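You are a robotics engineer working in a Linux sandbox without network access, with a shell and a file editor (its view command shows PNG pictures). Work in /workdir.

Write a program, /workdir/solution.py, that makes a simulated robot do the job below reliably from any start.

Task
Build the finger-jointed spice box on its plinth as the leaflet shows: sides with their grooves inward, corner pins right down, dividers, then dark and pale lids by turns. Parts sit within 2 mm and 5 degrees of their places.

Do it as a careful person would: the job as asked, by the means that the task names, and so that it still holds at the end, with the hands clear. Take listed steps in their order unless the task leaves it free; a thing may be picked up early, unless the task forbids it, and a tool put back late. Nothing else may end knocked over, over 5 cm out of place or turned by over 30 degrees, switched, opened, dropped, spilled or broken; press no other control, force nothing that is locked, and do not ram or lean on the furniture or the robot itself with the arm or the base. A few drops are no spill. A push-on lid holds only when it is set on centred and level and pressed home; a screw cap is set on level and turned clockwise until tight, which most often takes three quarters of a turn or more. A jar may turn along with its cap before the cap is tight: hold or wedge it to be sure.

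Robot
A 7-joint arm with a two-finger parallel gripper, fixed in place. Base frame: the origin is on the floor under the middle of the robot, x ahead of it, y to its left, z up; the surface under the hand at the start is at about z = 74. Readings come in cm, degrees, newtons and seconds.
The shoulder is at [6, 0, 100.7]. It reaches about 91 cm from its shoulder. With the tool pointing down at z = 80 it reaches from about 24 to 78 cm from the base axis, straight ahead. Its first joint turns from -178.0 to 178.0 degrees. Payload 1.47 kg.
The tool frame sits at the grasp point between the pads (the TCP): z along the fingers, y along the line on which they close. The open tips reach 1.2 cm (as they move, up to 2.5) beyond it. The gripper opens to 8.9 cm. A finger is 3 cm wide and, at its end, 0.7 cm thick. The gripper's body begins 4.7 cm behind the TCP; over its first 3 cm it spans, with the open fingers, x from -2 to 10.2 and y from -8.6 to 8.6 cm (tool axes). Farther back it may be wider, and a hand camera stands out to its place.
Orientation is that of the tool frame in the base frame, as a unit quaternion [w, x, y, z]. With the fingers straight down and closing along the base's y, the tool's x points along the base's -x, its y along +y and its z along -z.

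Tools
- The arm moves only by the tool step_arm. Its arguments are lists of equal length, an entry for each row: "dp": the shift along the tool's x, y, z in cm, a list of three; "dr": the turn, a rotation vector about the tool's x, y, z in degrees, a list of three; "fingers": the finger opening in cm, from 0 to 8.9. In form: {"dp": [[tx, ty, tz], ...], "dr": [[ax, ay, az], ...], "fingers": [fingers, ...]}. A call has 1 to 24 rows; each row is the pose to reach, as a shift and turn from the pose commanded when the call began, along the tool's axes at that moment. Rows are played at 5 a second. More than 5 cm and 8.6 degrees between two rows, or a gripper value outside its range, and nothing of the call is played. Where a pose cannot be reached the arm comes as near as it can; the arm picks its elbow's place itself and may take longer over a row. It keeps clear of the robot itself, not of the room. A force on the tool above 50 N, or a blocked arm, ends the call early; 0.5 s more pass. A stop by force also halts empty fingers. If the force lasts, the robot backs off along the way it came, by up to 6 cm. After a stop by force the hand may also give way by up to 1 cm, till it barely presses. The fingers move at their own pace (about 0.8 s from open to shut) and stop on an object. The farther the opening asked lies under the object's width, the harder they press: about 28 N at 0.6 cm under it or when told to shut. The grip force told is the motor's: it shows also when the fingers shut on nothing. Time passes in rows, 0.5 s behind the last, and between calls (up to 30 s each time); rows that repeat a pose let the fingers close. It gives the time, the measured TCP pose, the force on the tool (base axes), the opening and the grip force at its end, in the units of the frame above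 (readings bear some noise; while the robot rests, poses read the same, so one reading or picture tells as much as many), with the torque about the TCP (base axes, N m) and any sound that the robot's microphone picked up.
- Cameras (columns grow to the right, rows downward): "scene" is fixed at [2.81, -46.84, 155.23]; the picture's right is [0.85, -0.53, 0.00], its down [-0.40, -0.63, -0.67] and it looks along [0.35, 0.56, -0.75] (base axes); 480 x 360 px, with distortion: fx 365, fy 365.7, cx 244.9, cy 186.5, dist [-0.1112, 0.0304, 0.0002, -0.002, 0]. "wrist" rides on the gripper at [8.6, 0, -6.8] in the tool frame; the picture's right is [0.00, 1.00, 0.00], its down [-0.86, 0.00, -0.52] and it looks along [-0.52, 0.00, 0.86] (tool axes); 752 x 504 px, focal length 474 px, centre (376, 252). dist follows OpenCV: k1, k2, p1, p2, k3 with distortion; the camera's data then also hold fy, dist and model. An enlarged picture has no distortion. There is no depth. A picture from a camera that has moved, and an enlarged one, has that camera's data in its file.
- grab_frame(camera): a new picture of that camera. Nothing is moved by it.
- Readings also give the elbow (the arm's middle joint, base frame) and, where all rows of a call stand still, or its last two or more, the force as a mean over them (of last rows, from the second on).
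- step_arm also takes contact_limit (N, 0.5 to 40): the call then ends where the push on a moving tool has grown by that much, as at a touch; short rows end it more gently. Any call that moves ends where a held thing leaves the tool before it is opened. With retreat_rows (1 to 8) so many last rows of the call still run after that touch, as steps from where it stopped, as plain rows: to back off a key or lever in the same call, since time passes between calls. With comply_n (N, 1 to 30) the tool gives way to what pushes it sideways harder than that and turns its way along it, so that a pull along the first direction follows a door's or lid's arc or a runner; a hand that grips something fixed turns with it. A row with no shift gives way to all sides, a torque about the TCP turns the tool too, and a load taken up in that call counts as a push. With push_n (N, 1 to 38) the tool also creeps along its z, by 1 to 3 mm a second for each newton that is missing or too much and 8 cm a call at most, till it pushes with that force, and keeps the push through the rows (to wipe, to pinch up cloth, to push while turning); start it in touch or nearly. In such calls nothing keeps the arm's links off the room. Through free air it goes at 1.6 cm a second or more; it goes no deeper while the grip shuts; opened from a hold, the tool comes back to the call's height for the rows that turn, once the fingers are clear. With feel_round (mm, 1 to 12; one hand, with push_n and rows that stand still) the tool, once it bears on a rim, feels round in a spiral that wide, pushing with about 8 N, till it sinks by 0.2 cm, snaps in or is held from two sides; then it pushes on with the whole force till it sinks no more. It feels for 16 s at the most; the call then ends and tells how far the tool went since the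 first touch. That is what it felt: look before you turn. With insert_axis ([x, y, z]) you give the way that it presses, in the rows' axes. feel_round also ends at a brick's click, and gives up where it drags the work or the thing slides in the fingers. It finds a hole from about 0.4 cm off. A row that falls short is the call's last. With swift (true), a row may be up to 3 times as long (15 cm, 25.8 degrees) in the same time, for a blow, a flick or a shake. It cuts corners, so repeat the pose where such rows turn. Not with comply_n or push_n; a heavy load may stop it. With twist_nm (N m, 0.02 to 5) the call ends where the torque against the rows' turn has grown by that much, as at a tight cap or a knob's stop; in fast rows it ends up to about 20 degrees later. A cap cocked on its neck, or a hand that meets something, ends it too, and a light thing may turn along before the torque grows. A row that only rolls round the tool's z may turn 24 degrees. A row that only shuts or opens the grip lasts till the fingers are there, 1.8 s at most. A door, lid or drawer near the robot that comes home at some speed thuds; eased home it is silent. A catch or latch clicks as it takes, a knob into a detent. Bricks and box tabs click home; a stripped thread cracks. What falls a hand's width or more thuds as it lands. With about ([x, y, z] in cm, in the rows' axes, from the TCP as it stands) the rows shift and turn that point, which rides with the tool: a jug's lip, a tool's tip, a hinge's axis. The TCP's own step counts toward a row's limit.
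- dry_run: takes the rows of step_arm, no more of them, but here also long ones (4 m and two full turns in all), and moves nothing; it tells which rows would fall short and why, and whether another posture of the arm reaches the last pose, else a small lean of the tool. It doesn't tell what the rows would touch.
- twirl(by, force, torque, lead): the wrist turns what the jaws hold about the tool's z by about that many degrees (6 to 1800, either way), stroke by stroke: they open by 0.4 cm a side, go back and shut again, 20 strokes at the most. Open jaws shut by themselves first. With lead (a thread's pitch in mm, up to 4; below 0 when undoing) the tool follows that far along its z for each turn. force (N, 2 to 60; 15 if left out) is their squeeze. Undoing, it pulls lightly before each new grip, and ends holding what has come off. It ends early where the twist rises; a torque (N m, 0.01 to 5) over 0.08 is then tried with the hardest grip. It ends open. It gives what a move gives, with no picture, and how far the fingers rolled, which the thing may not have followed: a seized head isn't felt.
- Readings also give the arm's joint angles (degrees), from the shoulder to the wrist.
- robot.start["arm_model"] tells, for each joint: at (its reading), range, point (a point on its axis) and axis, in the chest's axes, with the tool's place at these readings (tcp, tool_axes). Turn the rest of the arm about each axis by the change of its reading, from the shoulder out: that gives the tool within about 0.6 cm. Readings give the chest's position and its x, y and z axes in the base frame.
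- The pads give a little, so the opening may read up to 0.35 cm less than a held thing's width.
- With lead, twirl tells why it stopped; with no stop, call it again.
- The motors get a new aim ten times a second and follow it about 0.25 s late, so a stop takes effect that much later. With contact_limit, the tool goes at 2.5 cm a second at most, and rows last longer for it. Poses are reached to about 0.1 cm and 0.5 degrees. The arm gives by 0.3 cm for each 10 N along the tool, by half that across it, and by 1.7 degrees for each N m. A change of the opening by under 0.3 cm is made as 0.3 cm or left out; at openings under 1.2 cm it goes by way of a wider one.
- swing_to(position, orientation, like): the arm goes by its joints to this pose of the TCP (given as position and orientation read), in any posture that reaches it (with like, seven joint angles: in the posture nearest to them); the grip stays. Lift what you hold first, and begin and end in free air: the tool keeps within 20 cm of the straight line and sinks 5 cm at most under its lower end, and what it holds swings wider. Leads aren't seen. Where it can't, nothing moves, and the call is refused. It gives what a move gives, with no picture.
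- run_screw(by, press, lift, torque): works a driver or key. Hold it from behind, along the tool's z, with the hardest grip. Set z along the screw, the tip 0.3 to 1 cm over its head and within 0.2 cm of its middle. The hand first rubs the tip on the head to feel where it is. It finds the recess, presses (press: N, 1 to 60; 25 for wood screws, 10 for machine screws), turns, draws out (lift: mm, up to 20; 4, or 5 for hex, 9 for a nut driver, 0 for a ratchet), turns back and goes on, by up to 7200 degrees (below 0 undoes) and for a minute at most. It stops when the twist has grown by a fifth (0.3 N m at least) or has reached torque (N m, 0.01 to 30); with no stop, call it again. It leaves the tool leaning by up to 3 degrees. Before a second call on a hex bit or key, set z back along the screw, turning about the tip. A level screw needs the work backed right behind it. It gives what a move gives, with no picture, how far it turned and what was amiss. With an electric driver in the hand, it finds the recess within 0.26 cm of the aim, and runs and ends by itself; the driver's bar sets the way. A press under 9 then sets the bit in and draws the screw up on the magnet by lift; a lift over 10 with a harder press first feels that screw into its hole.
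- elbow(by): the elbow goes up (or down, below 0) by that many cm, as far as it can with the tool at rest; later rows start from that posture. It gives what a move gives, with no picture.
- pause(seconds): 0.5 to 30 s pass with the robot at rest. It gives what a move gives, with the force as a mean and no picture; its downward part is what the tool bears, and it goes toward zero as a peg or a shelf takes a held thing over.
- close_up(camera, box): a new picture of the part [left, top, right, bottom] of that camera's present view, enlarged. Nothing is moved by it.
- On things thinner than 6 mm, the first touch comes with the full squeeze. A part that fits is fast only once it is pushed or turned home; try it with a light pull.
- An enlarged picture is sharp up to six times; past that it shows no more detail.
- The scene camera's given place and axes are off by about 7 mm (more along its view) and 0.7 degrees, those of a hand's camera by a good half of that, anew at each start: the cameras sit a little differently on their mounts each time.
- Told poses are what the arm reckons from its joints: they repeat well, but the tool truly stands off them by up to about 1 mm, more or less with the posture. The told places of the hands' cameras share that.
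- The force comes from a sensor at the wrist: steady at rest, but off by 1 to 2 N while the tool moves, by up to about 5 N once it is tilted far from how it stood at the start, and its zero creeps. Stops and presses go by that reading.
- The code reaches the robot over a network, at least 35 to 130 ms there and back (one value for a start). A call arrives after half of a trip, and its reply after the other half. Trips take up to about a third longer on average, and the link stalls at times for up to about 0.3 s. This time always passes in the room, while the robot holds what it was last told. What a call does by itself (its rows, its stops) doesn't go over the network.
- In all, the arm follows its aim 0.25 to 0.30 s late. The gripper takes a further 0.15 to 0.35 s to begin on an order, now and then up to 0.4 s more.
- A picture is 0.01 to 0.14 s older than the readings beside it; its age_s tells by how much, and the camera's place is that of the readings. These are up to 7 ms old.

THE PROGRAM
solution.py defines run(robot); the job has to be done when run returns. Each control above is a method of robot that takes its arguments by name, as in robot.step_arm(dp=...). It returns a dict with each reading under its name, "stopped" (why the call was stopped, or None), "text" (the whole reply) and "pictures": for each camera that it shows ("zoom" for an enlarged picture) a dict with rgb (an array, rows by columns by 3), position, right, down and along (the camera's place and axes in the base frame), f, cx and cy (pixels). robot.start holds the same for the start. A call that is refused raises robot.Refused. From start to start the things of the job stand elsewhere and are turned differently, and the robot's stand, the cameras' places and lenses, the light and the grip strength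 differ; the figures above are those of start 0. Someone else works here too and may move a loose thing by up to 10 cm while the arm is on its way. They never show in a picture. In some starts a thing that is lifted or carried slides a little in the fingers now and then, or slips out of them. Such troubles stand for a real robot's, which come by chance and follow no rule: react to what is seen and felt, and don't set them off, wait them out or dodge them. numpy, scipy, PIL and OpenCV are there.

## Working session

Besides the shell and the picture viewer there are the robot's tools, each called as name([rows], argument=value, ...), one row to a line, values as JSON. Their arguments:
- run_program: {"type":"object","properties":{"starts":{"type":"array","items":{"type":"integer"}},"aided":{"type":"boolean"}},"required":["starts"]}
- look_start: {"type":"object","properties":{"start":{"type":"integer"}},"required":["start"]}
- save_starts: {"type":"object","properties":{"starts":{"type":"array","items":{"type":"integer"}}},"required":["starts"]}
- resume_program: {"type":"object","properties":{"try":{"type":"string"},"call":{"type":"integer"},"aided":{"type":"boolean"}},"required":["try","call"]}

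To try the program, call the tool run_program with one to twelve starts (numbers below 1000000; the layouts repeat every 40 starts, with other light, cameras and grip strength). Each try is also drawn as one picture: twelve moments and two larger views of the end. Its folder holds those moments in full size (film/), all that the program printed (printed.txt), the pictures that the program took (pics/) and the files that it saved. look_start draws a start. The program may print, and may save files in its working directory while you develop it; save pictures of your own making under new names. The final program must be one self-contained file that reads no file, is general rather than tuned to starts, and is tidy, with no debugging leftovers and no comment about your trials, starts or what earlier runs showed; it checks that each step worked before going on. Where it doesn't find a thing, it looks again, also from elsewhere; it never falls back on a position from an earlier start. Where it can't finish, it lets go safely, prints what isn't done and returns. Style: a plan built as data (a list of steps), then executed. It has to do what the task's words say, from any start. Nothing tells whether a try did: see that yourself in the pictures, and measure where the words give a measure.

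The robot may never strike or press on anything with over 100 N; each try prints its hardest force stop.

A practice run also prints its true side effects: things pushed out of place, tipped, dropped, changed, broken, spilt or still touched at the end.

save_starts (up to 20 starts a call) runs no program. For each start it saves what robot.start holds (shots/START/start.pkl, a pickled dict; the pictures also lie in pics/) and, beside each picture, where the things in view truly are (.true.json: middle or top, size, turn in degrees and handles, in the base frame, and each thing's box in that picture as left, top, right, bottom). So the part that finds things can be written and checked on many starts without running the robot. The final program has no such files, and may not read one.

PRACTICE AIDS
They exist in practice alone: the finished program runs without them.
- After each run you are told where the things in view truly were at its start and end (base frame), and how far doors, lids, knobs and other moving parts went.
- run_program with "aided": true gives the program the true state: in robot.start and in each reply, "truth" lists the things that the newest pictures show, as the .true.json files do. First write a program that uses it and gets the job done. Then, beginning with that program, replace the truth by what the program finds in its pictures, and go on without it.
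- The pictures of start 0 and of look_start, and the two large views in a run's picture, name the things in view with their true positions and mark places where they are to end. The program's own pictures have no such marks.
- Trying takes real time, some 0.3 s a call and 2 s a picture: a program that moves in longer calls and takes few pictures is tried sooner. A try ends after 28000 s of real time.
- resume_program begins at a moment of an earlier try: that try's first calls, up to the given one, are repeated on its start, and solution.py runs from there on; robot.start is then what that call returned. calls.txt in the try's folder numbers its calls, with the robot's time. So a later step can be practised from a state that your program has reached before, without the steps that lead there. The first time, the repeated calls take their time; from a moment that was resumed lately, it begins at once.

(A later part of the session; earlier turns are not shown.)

```bash
cd /workdir && ls && wc -l src/*.py && cat src/a_geom.py src/b_shapes.py
```

```text
base.py
build.py
dev.py
devtail.py
droptest.py
ed.py
lg.sh
mont.py
pics
pk.py
prof.py
resumetail.py
runs
shots
show.py
solution.py
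src
src_v1
start0
summ.py
t1.py
t10.py
t11.py
t12.py
t13.py
t14.py
t15.py
t2.py
t3.py
t4.py
t5.py
t6.py
t7.py
t8.py
t9.py
tdump.py
tiptest.py
   80 src/a_geom.py
  231 src/b_shapes.py
  228 src/c_fit.py
  218 src/d_find.py
  139 src/e_arm.py
  139 src/f_grasp.py
  219 src/g_survey.py
  317 src/h_job.py
 1571 total
"""Builds the finger-jointed spice box: sides, corner pins, dividers and lids.

Every part is found by fitting a model of its edges to pictures of the hand camera, measured
again in the fingers, put in by feel and checked by sight. Lengths are in cm, angles in degrees.
"""
import itertools
import math
from collections import Counter
from contextlib import suppress
from dataclasses import dataclass, field
from functools import cache, cached_property

import cv2
import numpy as np
from scipy import ndimage
from scipy.spatial.transform import Rotation

UP = np.array([0.0, 0.0, 1.0])


# ---------------------------------------------------------------- poses

def turn(rotvec):
    return Rotation.from_rotvec(rotvec, degrees=True).as_matrix()


def rotvec(matrix):
    return Rotation.from_matrix(matrix).as_rotvec(degrees=True)


def wrap(angle):
    return (angle + 180.0) % 360.0 - 180.0


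def heading(vector):
    return math.degrees(math.atan2(vector[1], vector[0]))


def unit(v):
    return v / np.maximum(np.linalg.norm(v, axis=-1, keepdims=True), 1e-9)


class Pose:
    """A rigid frame: origin p, and axes in the columns of R."""

    def __init__(self, p=(0, 0, 0), R=np.eye(3)):
        self.p, self.R = np.array(p, float), np.array(R, float)

    @classmethod
    def flat(cls, x, y, z, yaw=0.0):
        return cls((x, y, z), turn((0, 0, yaw)))

    def __matmul__(self, other):
        return Pose(self.p + self.R @ other.p, self.R @ other.R)

    def __call__(self, points):
        return np.asarray(points, float) @ self.R.T + self.p

    @property
    def inv(self):
        return Pose(-self.R.T @ self.p, self.R.T)

    @property
    def yaw(self):
        return heading(self.R[:, 0])

    def shifted(self, by):
        return Pose(self.p + by, self.R)

    def about(self, point):
        """The same turn, made about this point and not about the origin."""
        return Pose(point - self.R @ point, self.R)

    def is_near(self, other):
        return np.linalg.norm(self.p - other.p) < 3 and np.linalg.norm(self.R - other.R) < 0.3

    def offset_from(self, other):
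        """Shift and turn that lead from other to this pose, in other's axes."""
        step = other.inv @ self
        return step.p, rotvec(step.R)


# ---------------------------------------------------------------- what the things look like

COLOURS = {                                  # lit from above, in shade, and with glare
    "mat": ((90, 140, 140), (52, 82, 82), (130, 180, 180)),
    "dark": ((42, 43, 46), (18, 16, 14), (66, 68, 78)),
    "walnut": ((131, 106, 87), (95, 76, 62), (160, 132, 111)),
    "pine": ((221, 198, 162), (150, 125, 96), (240, 236, 230)),
    "beech": ((240, 185, 130), (105, 72, 44), (170, 122, 80)),
    "brass": ((131, 107, 39), (60, 50, 20), (170, 140, 60)),
    "blue": ((106, 140, 182), (72, 87, 100), (150, 175, 205)),
}
MATERIALS = list(COLOURS)
DARK = MATERIALS.index("dark")
PALETTE = np.array(list(COLOURS.values()), float)
EDGE, HOLE, FLANK = range(3)
CHAMFER = 0.06


def block(x, y, z):
    """A box from three ranges; a single number stands for a range about zero."""
    spans = [(-s / 2, s / 2) if np.isscalar(s) else s for s in (x, y, z)]
    return np.array(spans, float).T


def surface(box, spacing=1.5):
    """Points spread over the faces of a box."""
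    axes = [np.linspace(a, b, 2 + int((b - a) / spacing)) for a, b in box.T]
    points = np.array(list(itertools.product(*axes)))
    return points[np.isclose(points[:, None], box).any((1, 2))]


class Shape:
    """Solid boxes, which hide things, and points along the edges, which are looked for in pictures.

    An edge point is a row of: place, direction, the normals of its two faces, radius, kind, material.
    """

    def __init__(self):
        self.boxes, self.box_material, self.edges = np.zeros((0, 2, 3)), np.zeros(0, int), np.zeros((0, 15))

    def _edges(self, place, along, a, b, radius, kind, material):
        columns = [np.broadcast_to(v, place.shape) for v in (place, along, a, b)]
        tail = np.broadcast_to([radius, kind, MATERIALS.index(material)], (len(place), 3))
        self.edges = np.vstack([self.edges, np.hstack(columns + [tail])])

    def solid(self, material, boxes):
        self.boxes = np.concatenate([self.boxes, boxes])
        self.box_material = np.append(self.box_material, [MATERIALS.index(material)] * len(boxes))
        return self

    @cached_property
    def corners(self):
        return np.array(list(itertools.product(*zip(self.boxes.min((0, 1)), self.boxes.max((0, 1))))))

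    @cached_property
    def middle(self):
        return self.corners.mean(0)

    @cached_property
    def size(self):
        return np.ptp(self.corners, axis=0)

    def contains(self, points):
        inside = (points[:, None] > self.boxes[:, 0]) & (points[:, None] < self.boxes[:, 1])
        return inside.all(2).any(1)

    def board(self, material, boxes, chamfer=CHAMFER, spacing=0.25):
        """Boxes that join to one piece, with the outer edges of that piece."""
        self.solid(material, boxes)
        axes = np.eye(3)
        for box, k, i, j in itertools.product(boxes, range(3), (0, 1), (0, 1)):
            u, v, length = (k + 1) % 3, (k + 2) % 3, box[1, k] - box[0, k]
            count = max(4, round(length / spacing))
            place = np.zeros((count, 3))
            place[:, k] = box[0, k] + length * (np.arange(count) + 1) / (count + 1)
            place[:, u], place[:, v] = box[i, u], box[j, v]
            a, b = axes[u] * (2 * i - 1), axes[v] * (2 * j - 1)
            covered = [self.contains(place + 0.01 * d) for d in (a + b, a - b, b - a)]
            self._edges(place[~np.any(covered, 0)], axes[k], a, b, chamfer, EDGE, material)
        return self

    def _ring(self, centre, radius, count):
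        angle = np.arange(count) * 2 * np.pi / count
        out = np.column_stack([np.cos(angle), np.sin(angle), np.zeros(count)])
        return np.array(centre) + radius * out, np.cross(UP, out), out

    def holes(self, material, centres, radius):
        for centre in centres:
            place, along, out = self._ring(centre, radius, 24)
            self._edges(place, along, UP, -out, 0.0, HOLE, material)
        return self

    def rod(self, material, radius, low, high, chamfer=0.0, rims=(1,)):
        """An upright cylinder on the shape's axis; rims tells which of its ends are free."""
        self.solid(material, [block(1.6 * radius, 1.6 * radius, (low, high))])
        z = np.arange(low + 0.2, high - 0.15, 0.25)
        for side in (-1, 1):
            self._edges(z[:, None] * UP, side * UP, UP, UP, radius, FLANK, material)
        for end in rims:
            place, along, out = self._ring((0, 0, high if end > 0 else low), radius, 32)
            self._edges(place, along, end * UP, out, chamfer, EDGE, material)
        return self


WALL, HEIGHT, PLY = 1.4, 6.0, 0.5            # thickness and height of a side, thickness of a divider
LENGTH, WIDTH, BAY = 24.3, 13.2, 5.5         # the box from outside, and the pitch of its bays
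GROOVE, GROOVE_DEPTH, JOINT_DEPTH, BORE = 0.62, 0.4, 1.44, 0.362
FLOOR, LEDGE = 0.5, 2.2                      # the raised floor over the ledge, the ledge over the bench
CORNER = np.array([LENGTH - WALL, WIDTH - WALL]) / 2
CORNERS = [(sx * CORNER[0], sy * CORNER[1]) for sx in (1, -1) for sy in (1, -1)]
CROSSINGS = (-BAY, 0.0, BAY)
PIN_LENGTH, PIN_HEAD = 8.5, 1.6
LID_TOP, LID_PLUG, KNOB_TOP = 1.3, 0.6, 3.3


def between(half, cuts):
    """The stretches of a length that remain between grooves or slots."""
    marks = [-half] + [c + s * GROOVE / 2 for c in cuts for s in (-1, 1)] + [half]
    return list(zip(marks[::2], marks[1::2]))


def side_shape(length, grooves, fingers):
    """x runs along a side, y points out of its grooved face, z up from its foot."""
    half, back = length / 2 - JOINT_DEPTH, WALL / 2 - GROOVE_DEPTH
    boxes = [block(2 * half, (-WALL / 2, back), (0, HEIGHT))]
    boxes += [block(span, (back, WALL / 2), (0, HEIGHT)) for span in between(half, grooves)]
    boxes += [block(span, WALL, z) for z in fingers for span in ((half, length / 2), (-length / 2, -half))]
    bores = [(s * (length - WALL) / 2, 0, fingers[-1][1]) for s in (-1, 1)]
    return Shape().board("pine", boxes).holes("pine", bores, BORE)


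def divider_shape(length, height, slots, slotted, whole):
    boxes = [block(length, PLY, whole)] + [block(span, PLY, slotted) for span in between(length / 2, slots)]
    return Shape().board("beech", boxes)


def pin_shape():
    neck = PIN_LENGTH - PIN_HEAD
    shape = Shape().rod("brass", 0.11, 0, 0.3, rims=(-1,)).rod("brass", 0.285, 0.45, neck, rims=())
    return shape.rod("brass", 0.55, neck, PIN_LENGTH - 0.12, rims=(-1,)).rod("brass", 0.43, PIN_LENGTH - 0.12, PIN_LENGTH)


def lid_shape(material):
    shape = Shape().board(material, [block(10.8, 5.4, (LID_PLUG, LID_TOP))], 0.08)
    shape.solid(material, [block(10.16, 4.76, (0, LID_PLUG))])
    return shape.rod("beech", 0.8, LID_TOP, KNOB_TOP, 0.15)


def plinth_shape():
    """The origin lies on the ledge that the sides stand on, x runs along the box."""
    shape = Shape().board("dark", [block(30.03, 18.98, (-LEDGE, -0.88))], 0.0, 0.5)
    shape.board("walnut", [block(25.5, 14.4, (-0.88, 0))], spacing=0.5)
    shape.edges = shape.edges[shape.edges[:, [8, 11]].max(1) > 0.5]
    shape.solid("walnut", [block(21.4, 10.3, (0, FLOOR))])
    return shape.holes("walnut", [(x, y, 0) for x, y in CORNERS], BORE)


def leaflet_shape():
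    """The room that the leaning leaflet takes up; the origin is the middle of its foot edge."""
    steps = np.arange(0, 27, 3.0)
    return Shape().solid("pine", [block(43.0, (-20.0, -z / 2), (z, z + 3)) for z in steps])


def hand_shape(width):
    """The fingers at this opening, a little oversize, in the tool's frame."""
    tip = finger_tip(width) + 0.1
    tiers = ((3.2, 0.85, tip), (2.6, 1.7, tip - 0.7), (3.2, 3.0, tip - 3.6))
    return Shape().solid("dark", [block(across, sorted((s * width / 2, s * (width / 2 + thick))), (-4.7, end))
                                  for across, thick, end in tiers for s in (-1, 1)])


def finger_tip(width):
    return 2.55 - 1.35 * (max(width - 1.5, 0.0) / 7.4) ** 2


SHAPES = {
    "long side": side_shape(LENGTH, CROSSINGS, ((0, 1.16), (2.44, 3.56), (4.84, HEIGHT))),
    "short side": side_shape(WIDTH, (0.0,), ((1.24, 2.36), (3.64, 4.76))),
    "long divider": divider_shape(22.1, 4.7, CROSSINGS, (2.3, 4.7), (0, 2.3)),
    "cross divider": divider_shape(11.0, 5.5, (0.0,), (0, 2.4), (2.4, 5.5)),
    "pin": pin_shape(),
    "dark lid": lid_shape("walnut"),
    "pale lid": lid_shape("pine"),
    "plinth": plinth_shape(),
    "leaflet": leaflet_shape(),
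    "bench": Shape().solid("mat", [block(400.0, 400.0, (-10.0, 0.0))]),
    "rack": Shape().solid("dark", [block(27.0, 5.7, (-0.4, 1.4))]),         # a stand's share for one part
    "small rack": Shape().solid("dark", [block(13.2, 4.8, (-0.4, 1.4))]),
    "pin block": Shape().solid("dark", [block(4.2, 4.2, (-0.6, 3.0))]),
    "mat": Shape(),
    "robot": Shape().solid("pine", [block(15.0, 15.0, (-30.0, 8.0))]),
}


@dataclass(eq=False)
class Body:
    kind: str
    pose: Pose
    shape: Shape = None
    riders: list = field(default_factory=list)      # the bodies that move with it
    stand: "Body" = None                            # where a part stood at first

    def __post_init__(self):
        self.shape = self.shape or SHAPES[self.kind]

    def put(self, pose):
        for rider in self.riders:
            rider.pose = pose @ self.pose.inv @ rider.pose
        self.pose = pose

    @property
    def middle(self):
        return self.pose(self.shape.middle)

    def distance_from(self, pose):
        """How far its farthest corner is from where it would be at that pose."""
        return np.linalg.norm(self.pose(self.shape.corners) - pose(self.shape.corners), axis=1).max()


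def clearance(points, bodies):
    """The least distance from the points to the bodies, if that is small; below zero inside them."""
    least = 9.0
    for body in bodies:
        local = (points - body.pose.p) @ body.pose.R
        local = local[(np.abs(local - body.shape.middle) < body.shape.size / 2 + 3).all(1), None]
        if len(local):
            outside = np.maximum(body.shape.boxes[:, 0] - local, local - body.shape.boxes[:, 1])
            least = (np.linalg.norm(np.maximum(outside, 0), axis=2) + np.minimum(outside.max(2), 0)).min(initial=least)
    return least
```

```bash
cd /workdir && cat src/e_arm.py src/f_grasp.py
```

```text
# ---------------------------------------------------------------- the arm

SHOULDER = np.array([6.0, 0.0, 100.7])
WRIST_BACK, WRIST_ASIDE, ARM_SPAN = 24.7, 7.6, 64.9
DOWN = np.diag([-1.0, 1.0, -1.0])
WIDE_OPEN = 8.9
GIVE = np.array([0.015, 0.015, 0.03])       # cm for each newton along the tool's axes
PLUMB = -31.0                               # the lean at which the hand camera looks straight down


class Trouble(Exception):
    """Something did not go as it should; the step is taken up again."""


def pointing(yaw, lean=0.0):
    """The tool's axes when the camera looks along yaw; a lean below zero lifts the camera."""
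    return turn((0, 0, yaw)) @ turn((0, -lean, 0)) @ DOWN


def bearing(pose):
    """The hand's yaw from the arm's direction. The last joint has its stop near 0 and 360."""
    return (heading(pose.R[:, 1]) - 90 - heading(pose.p - SHOULDER)) % 360


def spare_reach(pose):
    axis = pose.R[:, 2]
    wrist = pose.p - WRIST_BACK * axis - SHOULDER
    return ARM_SPAN - math.hypot(wrist @ axis, np.linalg.norm(np.cross(wrist, axis)) - WRIST_ASIDE)


def within_reach(pose, spare):
    """The pose, drawn in toward the robot as far as need be."""
    inward = 0.25 * unit((SHOULDER - pose.p) * (1, 1, 0))
    return next((near for near in (pose.shifted(k * inward) for k in range(200)) if spare_reach(near) > spare), pose)


def path(start, end, stride):
    """Poses along a straight line; the hand turns the way that keeps the last joint off its stop."""
    def state(pose):
        level = turn((0, 0, 90 - heading(pose.R[:, 1]))) @ pose.R @ DOWN
        return np.concatenate([pose.p, [bearing(pose)], rotvec(level)])

    first, last = state(start), state(end)
    for count in itertools.count(max(1, math.ceil(np.linalg.norm(end.p - start.p) / stride))):
        poses = [Pose(s[:3], turn((0, 0, s[3] + heading(s[:3] - SHOULDER))) @ turn(s[4:]) @ DOWN)
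                 for s in np.linspace(first, last, count + 1)]
        if all(np.trace(a.R.T @ b.R) > 1 + 2 * math.cos(math.radians(8)) for a, b in zip(poses, poses[1:])):
            return poses[1:]


class Arm:
    """Moves the tool in the base frame, and keeps track of the pose that is commanded."""

    def __init__(self, robot):
        self.robot, self.state = robot, robot.start
        self.aim, self.opening = self.tool, WIDE_OPEN
        self.mount, self.seats = Body("mount", Pose(), Shape()), []

    @property
    def tool(self):
        w, x, y, z = self.state["orientation"]
        return Pose(self.state["position"], Rotation.from_quat((x, y, z, w)).as_matrix())

    @property
    def width(self):
        return self.state["width"]

    @property
    def force(self):
        return np.array(self.state["contact_force"])

    def play(self, poses, **options):
        """Runs through the poses. Returns whether a touch ended it early."""
        for first in range(0, len(poses), 24):
            rows, before = poses[first:first + 24], self.force
            shifts, turns = zip(*(pose.offset_from(self.aim) for pose in rows))
            try:
                self.state = self.robot.step_arm(dp=np.array(shifts).tolist(), dr=np.array(turns).tolist(),
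                                                 fingers=[min(self.opening, WIDE_OPEN)] * len(rows), **options)
            except self.robot.Refused as refusal:
                raise Trouble(str(refusal)) from refusal
            if "heard" in self.state["text"]: log("  SOUND", self.state["text"].split("heard")[1][:40].replace("\n", " "))  #D
            if self.state["stopped"]: log("  STOP", self.state["stopped"][:40], self.force, self.width)  #D
            if "as much as was asked" in (self.state["stopped"] or ""):
                way, tool = unit(rows[-1].p - self.aim.p), self.tool
                pushed = tool.p - tool.R @ (GIVE * (tool.R.T @ (self.force - before)))
                self.aim = self.aim.shifted(way * ((pushed - self.aim.p) @ way))
                return True
            if self.state["stopped"] or "out of reach" in self.state["text"]:
                self.aim = self.tool
                raise Trouble(self.state["stopped"] or "a pose was out of reach")
            self.aim = rows[-1]
        return False

    def route(self, stops, stride):
        """The poses on the way through the stops, ending with a short rest."""
        poses = [self.aim]
        for stop in stops:
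            poses += path(poses[-1], stop, stride)
        return poses[1:] + poses[-1:] * 2

    def move(self, *stops, stride=4.5):
        self.play(self.route(stops, stride))

    def wait(self, seconds):
        self.state = self.robot.pause(seconds=seconds)

    def feel(self, goal, stride, limit=5.0):
        """Goes straight toward goal. Returns whether it touched something on the way."""
        return self.play(path(self.aim, goal, stride), contact_limit=limit)

    def grip(self, opening):
        self.opening = opening
        self.play([self.aim])

    def swing(self, pose):
        """Goes to pose in the posture with the elbow up if it can, which also renews the commanded pose."""
        x, y, z, w = Rotation.from_matrix(pose.R).as_quat()
        like = [heading(pose.p - SHOULDER), 0, 0, 110, 0, 70, 180 - bearing(pose)]
        with suppress(self.robot.Refused):
            self.state = self.robot.swing_to(position=pose.p.tolist(), orientation=[w, x, y, z], like=like)
            self.aim = self.tool if self.state["stopped"] else pose
            log("  swing", self.state["joint angles"], self.state["stopped"], (self.tool.p - pose.p))  #D
        self.move(pose)

    def look(self):
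        """A view from the hand camera, whose told place is steadier than the tool's own reading."""
        reply = self.robot.grab_frame(camera="wrist")
        View.truth = reply.get("truth")  #D
        picture = reply["pictures"]["wrist"]
        self.seats.append(self.tool.inv @ camera_of(picture))
        return View(picture, camera_of(picture) @ self.seat.inv, self.width, self.mount)

    @property
    def seat(self):
        """The camera's told place on the tool."""
        return Pose(np.mean([s.p for s in self.seats], 0), Rotation.from_matrix([s.R for s in self.seats]).mean().as_matrix())


# ---------------------------------------------------------------- grasps

FINGER = 3.0                # the width of a finger
PLAY = 1.2                  # how much wider than a part the fingers open
STAND_OFF = 4.0             # how far from a grasp the last look is taken
HOPELESS = 100.0            # the cost of what cannot be done


@cache
def hand_points(width):
    """Points on the hand's body and on its fingers, in the tool's frame."""
    blocks = ((4.0, 13.0 + width / 2, (-7.7, -2.5)), (7.6, 11.0, (-15.0, -5.5)), ((-6.5, -3.8), 5.0, (-13.0, -7.5)),
              ((6.8, 10.6), 4.0, (-9.0, -4.7)), (11.0, 11.0, (-30.0, -15.0)))
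    return (np.vstack([surface(block(*ranges), 2.5) for ranges in blocks]),
            np.vstack([surface(box, 0.7) for box in hand_shape(width).boxes[:4]]))


@dataclass
class Grasp:
    pose: Pose              # the tool, in the part's frame
    width: float
    cost: float

    def effort(self, pose, obstacles, lift=12.0):
        """How awkward this grasp is on a part at that pose: for tilt, reach, the last joint and room."""
        tool = pose @ self.pose
        tilt, roll = math.degrees(math.acos(-tool.R[2, 2] * 0.9999)), abs(math.degrees(math.asin(tool.R[2, 1] * 0.9999)))
        joint = 180 - abs(bearing(tool) - 180)
        if tilt > 66 or roll > 42 or joint < 10:
            return HOPELESS
        raised = tool.shifted(lift * UP)
        reach = min(spare_reach(tool), spare_reach(raised))
        if reach < 0.5:
            return HOPELESS
        body, fingers = hand_points(self.width + PLAY)
        room = min(clearance(np.vstack([tool(body), raised(body)]), obstacles), 2.5 + 5 * clearance(tool(fingers), obstacles))
        if room < 0.3:
            return HOPELESS
        return (5 * max(3 - reach, 0) + max(60 - joint, 0) ** 2 / 150 + (180 - joint) / 200
                + 3 * max(2.5 - room, 0) ** 2 + (tilt / 30) ** 2 + (roll / 15) ** 2)


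@dataclass
class Ridge:
    """A stretch of a part that the fingers can straddle. Its frame has x along it and z out of the part."""
    frame: Pose
    width: float            # between the pads
    depth: float            # how far down over it the fingers go
    half: float = 0.0       # how far along it they may sit

    def grasps(self, shape, leans, turns, shares=(0.0,)):
        for lean, yaw, shift in itertools.product(leans, turns, {self.half * share for share in shares}):
            axes = pointing(yaw, lean)
            sunk = self.depth - FINGER / 2 * abs(math.sin(math.radians(lean)))
            tips = np.array([shift, 0, -sunk / 2]) - axes[:, 2] * sunk / 2 / axes[2, 2]
            pose = self.frame @ Pose(tips - finger_tip(self.width) * axes[:, 2], axes)
            if clearance(pose(hand_points(self.width)[0]), [Body("part", Pose(), shape)]) > 0:
                yield Grasp(pose, self.width, abs(lean) / 10 + abs(shift) / 2)


def board_ridges(length, thickness, height):
    """A board's top edge and foot edge, and its two faces."""
    def frame(roll, out):
        return Pose(UP * height / 2, turn((roll, 0, 0))) @ Pose(UP * out)

    return ([Ridge(frame(roll, height / 2), thickness, 2.4, length / 2 - 2.5) for roll in (0, 180)]
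            + [Ridge(frame(roll, thickness / 2), height, thickness - 0.08, length / 2 - 2.5) for roll in (90, -90)])


@dataclass
class Handling:
    """How a kind of part is held and put in."""
    ridges: list            # it is put in by the first one
    turns: tuple            # the ways that the hand may stand to that one
    twins: list             # the turns about its middle that leave it looking the same
    entry: float            # how far over its seat it may first touch
    guide: str = None       # the kind of part that it is lined up with
    touch: float = 3.5      # the force that tells that it has missed the way in
    home: float = 1.3       # from this far over its seat it is let go and pressed home
    lowest: float = -1.2    # how far the fingers may take it
    freedom: tuple = (0, 0.05, 0, 0, 0, 0)      # what the camera can tell of how it lies in the fingers


def side_handling(length, guide):
    return Handling(board_ridges(length - 2 * JOINT_DEPTH, WALL, HEIGHT), (0, 180), [(0, 0, 0), (0, 180, 0)], HEIGHT, guide,
                    freedom=(0.04, 0.05, 0.04, 0.05, 0.2, 0.1))


HALF_TURN = [(0, 0, 0), (0, 0, 180)]
PIN_RIDGES = [Ridge(Pose(UP * PIN_LENGTH), 1.1, 1.3), Ridge(Pose((0.55, 0, 7.7), turn((0, 90, 0))), 1.1, 1.02)]
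LID_RIDGES = [Ridge(Pose(UP * KNOB_TOP), 1.6, 1.7), Ridge(Pose(R=turn((180, 0, 0))), 5.4, 1.4, 3.0)]
LID = Handling(LID_RIDGES, tuple(range(0, 360, 15)), HALF_TURN, LID_TOP, "long side", home=0.3, freedom=(0.04, 0.05, 0.04, 0.05, 0.2, 3))
HANDLING = {
    "long side": side_handling(LENGTH, None),
    "short side": side_handling(WIDTH, "long side"),
    "pin": Handling(PIN_RIDGES, (0,), [(0, 0, a) for a in range(0, 360, 30)], PIN_LENGTH - PIN_HEAD, "long side", 12.0),
    "long divider": Handling(board_ridges(22.1, PLY, 4.7), (0, 180), HALF_TURN, HEIGHT - FLOOR, "short side"),
    "cross divider": Handling(board_ridges(11.0, PLY, 5.5), (0, 180), HALF_TURN, HEIGHT - FLOOR, "long side", home=2.1, lowest=1.85),
    "dark lid": LID,
    "pale lid": LID,
}


@dataclass
class Move:
    cost: float
    part: Body
    pose: Pose              # the part's pose, or the twin of it that the grasp is meant for
    grasp: Grasp
    goal: Pose              # a seat in the plinth's frame if the move is final, else a rest
    final: bool


def twins(kind, pose):
    return [pose @ Pose(R=turn(twin)).about(SHAPES[kind].middle) for twin in HANDLING[kind].twins]


@cache
def seating_grasps(kind):
    return list(HANDLING[kind].ridges[0].grasps(SHAPES[kind], (0, -10, -20, -30, -40), HANDLING[kind].turns))


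@cache
def all_grasps(kind):
    return [grasp for ridge in HANDLING[kind].ridges
            for grasp in ridge.grasps(SHAPES[kind], range(-60, 61, 15), (0, 180), (0, -0.5, 0.5, -1, 1))]


def on_end(kind, stand):
    """The poses in which a part can stand on one end in a slot, to be taken by another face."""
    shape, poses = SHAPES[kind], []
    roll, middle = (90, (0, 0, LID_TOP / 2)) if kind.endswith("lid") else (0, shape.middle)
    spare = (stand.shape.size[0] - 2.2) / 2 - 3.5
    for end, yaw, x in itertools.product((-90, 90), (0, 180), (-spare, 0, spare)):
        axes = turn((0, 0, yaw)) @ turn((0, end, 0)) @ turn((roll, 0, 0))
        poses.append(stand.pose @ Pose((x, 0, shape.size[0] / 2), axes) @ Pose(-np.array(middle)))
    return poses
```

```bash
cd /workdir && cat src/g_survey.py
```

```text
# ---------------------------------------------------------------- the plan

@dataclass(eq=False)
class Step:
    name: str
    kind: str
    seat: Pose              # in the plinth's frame: x to the robot's left, y toward the robot
    method: str             # the method of Builder that puts the part there


PLAN = [
    Step("far long side", "long side", Pose.flat(0, -CORNER[1], 0, 0), "slide_in"),
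    Step("near long side", "long side", Pose.flat(0, CORNER[1], 0, 180), "slide_in"),
    Step("left short side", "short side", Pose.flat(CORNER[0], 0, 0, 90), "slide_in"),
    Step("right short side", "short side", Pose.flat(-CORNER[0], 0, 0, -90), "slide_in"),
    *(Step(f"corner pin {n}", "pin", Pose.flat(x, y, HEIGHT + PIN_HEAD - PIN_LENGTH), "lower_in")
      for n, (x, y) in enumerate(CORNERS, 1)),
    Step("long divider", "long divider", Pose.flat(0, 0, FLOOR), "lower_in"),
    *(Step(f"cross divider {n}", "cross divider", Pose.flat(x, 0, FLOOR, 90), "lower_in")
      for n, x in enumerate((0.0, BAY, -BAY), 1)),
    *(Step(f"{kind} on bay {n}", kind, Pose.flat((2.5 - n) * BAY, 0, HEIGHT - LID_PLUG, 90), "lower_in")
      for n, kind in enumerate(("dark lid", "pale lid") * 2, 1)),
]


# ---------------------------------------------------------------- knowing where things are

OVERVIEW, CLOSE = 48.0, 30.0        # how far off the camera is to search and to measure
HEADROOM = 2.0                      # how high things are carried over others
SEARCH_PLACES = [(34, 0), (-28, 4), (-28, -12), (-20, 12), (34, 8), (-38, -18), (0, 4), (24, -10), (-42, 4), (44, -4)]


class Survey:
    """What is known of the workplace, and the looking that keeps it true."""

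    def __init__(self, robot):
        self.arm = Arm(robot)
        self.bench = 74.0
        self.plinth = None                  # its riders are the parts in the box
        self.home = self.datum = None       # the plinth's pose, and what that reads as from straight above
        self.fixtures = [Body("robot", Pose(SHOULDER))]
        self.stands = {kind: [] for kind in HANDLING}
        self.loose = []                     # the parts that are waiting, where they were seen
        self.lost = []                      # the parts that have to be found again, where they are likeliest
        self.part = self.hold = None        # the part in hand, and its pose in the tool's frame

    @property
    def scene(self):
        stands = [stand for each in self.stands.values() for stand in each if stand.kind != "mat"]
        return [self.plinth] + self.plinth.riders + self.fixtures + stands + self.loose

    def obstacles(self, but=None):
        return [body for body in self.scene if body is not but] + [Body("bench", Pose(self.bench * UP))]

    # ------------------------------------------------------------ moving about

    def raised(self, tool):
        """The tool's pose, lifted till the hand and what it holds are over all parts."""
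        tops = [body.pose(body.shape.corners)[:, 2].max() for body in self.loose + self.lost + self.plinth.riders]
        points = np.vstack(hand_points(WIDE_OPEN / 2) + ((self.hold(self.part.shape.corners),) if self.part else ()))
        lift = max(tops + [self.bench + 9.5]) + HEADROOM - tool(points)[:, 2].min()
        return within_reach(tool.shifted(UP * max(lift, 0)), 0.5)

    def rise(self):
        pose = self.raised(self.arm.aim)
        if pose.p[2] > self.arm.aim.p[2] + 0.1:
            self.arm.move(pose, stride=3.0)

    def travel(self, goal):
        """Goes to the nearest free pose over goal, passing in front of the leaflet."""
        def in_front(pose):
            return [pose.shifted(-self.home.R[:, 1] * y) for y in [self.home.inv(pose.p)[1]] if y < -2]

        self.rise()
        end = self.raised(goal)
        self.arm.play([self.raised(pose) for pose in self.arm.route([*in_front(self.arm.aim), *in_front(end), end], 4.2)])

    def viewpoint(self, at, distance, yaw, lean=PLUMB):
        """The tool pose from which the camera looks at a point."""
        seat, axes = self.arm.seat, pointing(yaw, lean)
        return Pose(at - axes @ (seat.p + distance * seat.R[:, 2]), axes)

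    def overview(self, at, yaw):
        arm = self.arm
        arm.opening = WIDE_OPEN
        arm.move(within_reach(arm.aim.shifted(UP * max(self.bench + OVERVIEW - 11 - arm.aim.p[2], 0)), 2))
        arm.swing(within_reach(self.viewpoint((at[0], at[1], self.bench), OVERVIEW, yaw), 3))
        return arm.look()

    def view_from_above(self):
        """A view of the box that is always taken in the same posture."""
        pose = self.viewpoint(self.home((0, 1.5, HEIGHT)), 25, self.home.yaw + 90)
        self.arm.opening = WIDE_OPEN
        self.travel(pose)
        self.arm.swing(pose)
        return self.arm.look()

    def views_around(self, at):
        """Three views of a point, from directions that are as far apart as the room allows."""
        poses = [self.viewpoint(at, CLOSE, yaw, lean) for yaw in range(0, 360, 20) for lean in (0, -15, -45, -60)]
        hand, obstacles = Grasp(Pose(), WIDE_OPEN - PLAY, 0), self.obstacles()
        costs = np.array([hand.effort(pose, obstacles, 0) for pose in poses])
        ways, chosen = np.array([pose.R @ self.arm.seat.R[:, 2] for pose in poses]), [-UP]
        views = []
        for _ in range(3):
            best = np.argmax(np.linalg.norm(ways[:, None] - chosen, axis=2).min(1) - costs / 40)
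            if costs[best] < HOPELESS:
                chosen.append(ways[best])
                self.travel(poses[best])
                self.arm.swing(self.arm.aim)
                views.append(self.arm.look())
        return views

    # ------------------------------------------------------------ the plinth and the leaflet

    def find_plinth(self):
        self.arm.look()
        for azimuth in (35, 0, 70, -35, 105, -70):
            view = self.overview(SHOULDER + turn((0, 0, azimuth)) @ (46, 0, 0), azimuth + 180)
            for hint in spot(view, self.bench + LEDGE, LOOKS["plinth"][0].patches, np.arange(0, 180, 6), 1):
                view = self.overview(hint.p, heading(SHOULDER - hint.p))
                for plinth in sightings("plinth", view, self.bench, [], 1):
                    plinth.pose = plinth.pose @ Pose.flat(0, 0, 0, 180 * (plinth.pose.inv(SHOULDER)[1] < 0))
                    self.plinth = plinth
                    return view
        raise Trouble("the plinth is nowhere to be seen")

    def find_leaflet(self):
        plinth = self.plinth.pose
        for aside in (0, 12, -12):
            view = self.overview(plinth((aside, -12, 0)), plinth.yaw + 90)
            for pose in spot(view, self.bench, LEAFLET_FOOT, plinth.yaw + np.arange(-24, 25, 2), 1):
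                self.fixtures[1:] = [Body("leaflet", pose)]
                return view
        raise Trouble("the leaflet is nowhere to be seen")

    def calibrate(self):
        """Measures the plinth from all round, and with it how the camera truly sits on the hand."""
        views = [self.find_plinth(), self.find_leaflet()]
        plinth = self.plinth.pose
        for yaw, lean, distance in ((90, PLUMB, 26), (0, 0, 26), (180, 0, 26), (180, PLUMB, 26), (90, -5, 24)):
            self.arm.move(self.viewpoint(plinth.p, distance, plinth.yaw + yaw, lean))
            views.append(self.arm.look())
        support = fit_mount(self.arm.mount, self.plinth, views)
        log("calibrated", ps(self.plinth.pose), ps(self.arm.mount.pose), support)  #D
        if support < 0.8:
            raise Trouble("the plinth could not be measured")
        self.home, self.bench = self.plinth.pose, self.plinth.pose.p[2] - LEDGE
        fit({self.plinth: (0.2, 0.2, 0.2, 0, 0, 0.3)}, [self.view_from_above()], (), (5, 3, 2, 2))
        self.datum = self.plinth.pose

    # ------------------------------------------------------------ the parts

    def wanted(self):
        """How many parts of each kind are yet to be found."""
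        return Counter(step.kind for step in PLAN) - Counter(body.kind for body in self.loose + self.plinth.riders)

    def search(self, kinds):
        """Looks over the bench till all parts of these kinds are found: first as they stand, then in any attitude."""
        for thorough, (x, y) in itertools.product((False, True), SEARCH_PLACES):
            if not any(self.wanted()[kind] for kind in kinds):
                break
            view = self.overview(self.home((x, y, 0)), self.home.yaw + 90)
            keep(view, "search", [], self.scene)  #D
            for kind, count in self.wanted().items():
                if thorough:
                    self.examine(kind, view, view.camera.p)
                    continue
                for part in sightings(kind, view, self.bench, self.scene, count):
                    if kind.endswith("side"):
                        face_grooves(part, view)
                    self.loose.append(part)
                    self.stands[kind].append(part.stand)
                    log("found", part.kind, part.pose.p, round(part.pose.yaw, 1))  #D

    def find_again(self, part):
        """Looks for a part round the place where it was last. It is forgotten if it is not there."""
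        for aside in ((0, 0, 0), (8, 8, 0), (-8, 8, 0)):
            at = part.middle + self.home.R @ aside
            if self.examine(part.kind, self.overview(at, heading(SHOULDER - at)), part.middle, part.pose):
                break
        self.lost.remove(part)

    def examine(self, kind, top, near, likely=None):
        """Looks all round the patches of a part's colour in the view top, till one proves to be the part."""
        shape = SHAPES[kind]
        material, least = shape.box_material[0], 0.3 if kind == "pin" else 2.0
        clue = Clues(top, material, self.scene)
        lines = list(zip(clue.patches(self.bench, least), clue.patches(self.bench + 9, least)))
        lines = sorted(lines, key=lambda line: np.linalg.norm(line[0] - near))[:2]
        if likely:
            lines.insert(bool(lines and np.linalg.norm((lines[0][0] - near)[:2]) < 12), (near - 2 * UP, near + 6 * UP))
        for low, high in lines:
            at = 0.75 * low + 0.25 * high
            views = [top] + self.views_around(at + UP * max(near[2] - at[2], 0) * bool(likely))
            keep_all(views, "examine", kind, (low, high), likely, self)  #D
            part = identify(kind, views, self.scene, (low, high), likely)
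            if part:
                log("found again", kind, ps(part.pose))  #D
                self.loose.append(part)
                return True
        return False

    def sight(self, part, views, reaches):
        """Measures a loose part anew. Returns whether it is still there."""
        support, pose = refit(part, Pose(part.middle), (0.3, 0.3, 0.03, 0.3, 0.3, 1), [np.zeros(3)], views, self.scene, reaches)
        log("  sight", round(support, 2), *pose.offset_from(part.pose))  #D
        if support > PROOF.get(part.kind, 0.65):
            part.pose = pose
        keep(views[-1], "sight", [part], self.scene)  #D
        return part.pose is pose

    def lose(self, part):
        for group in (self.loose, self.plinth.riders):
            if part in group:
                group.remove(part)
        self.lost.append(part)
```

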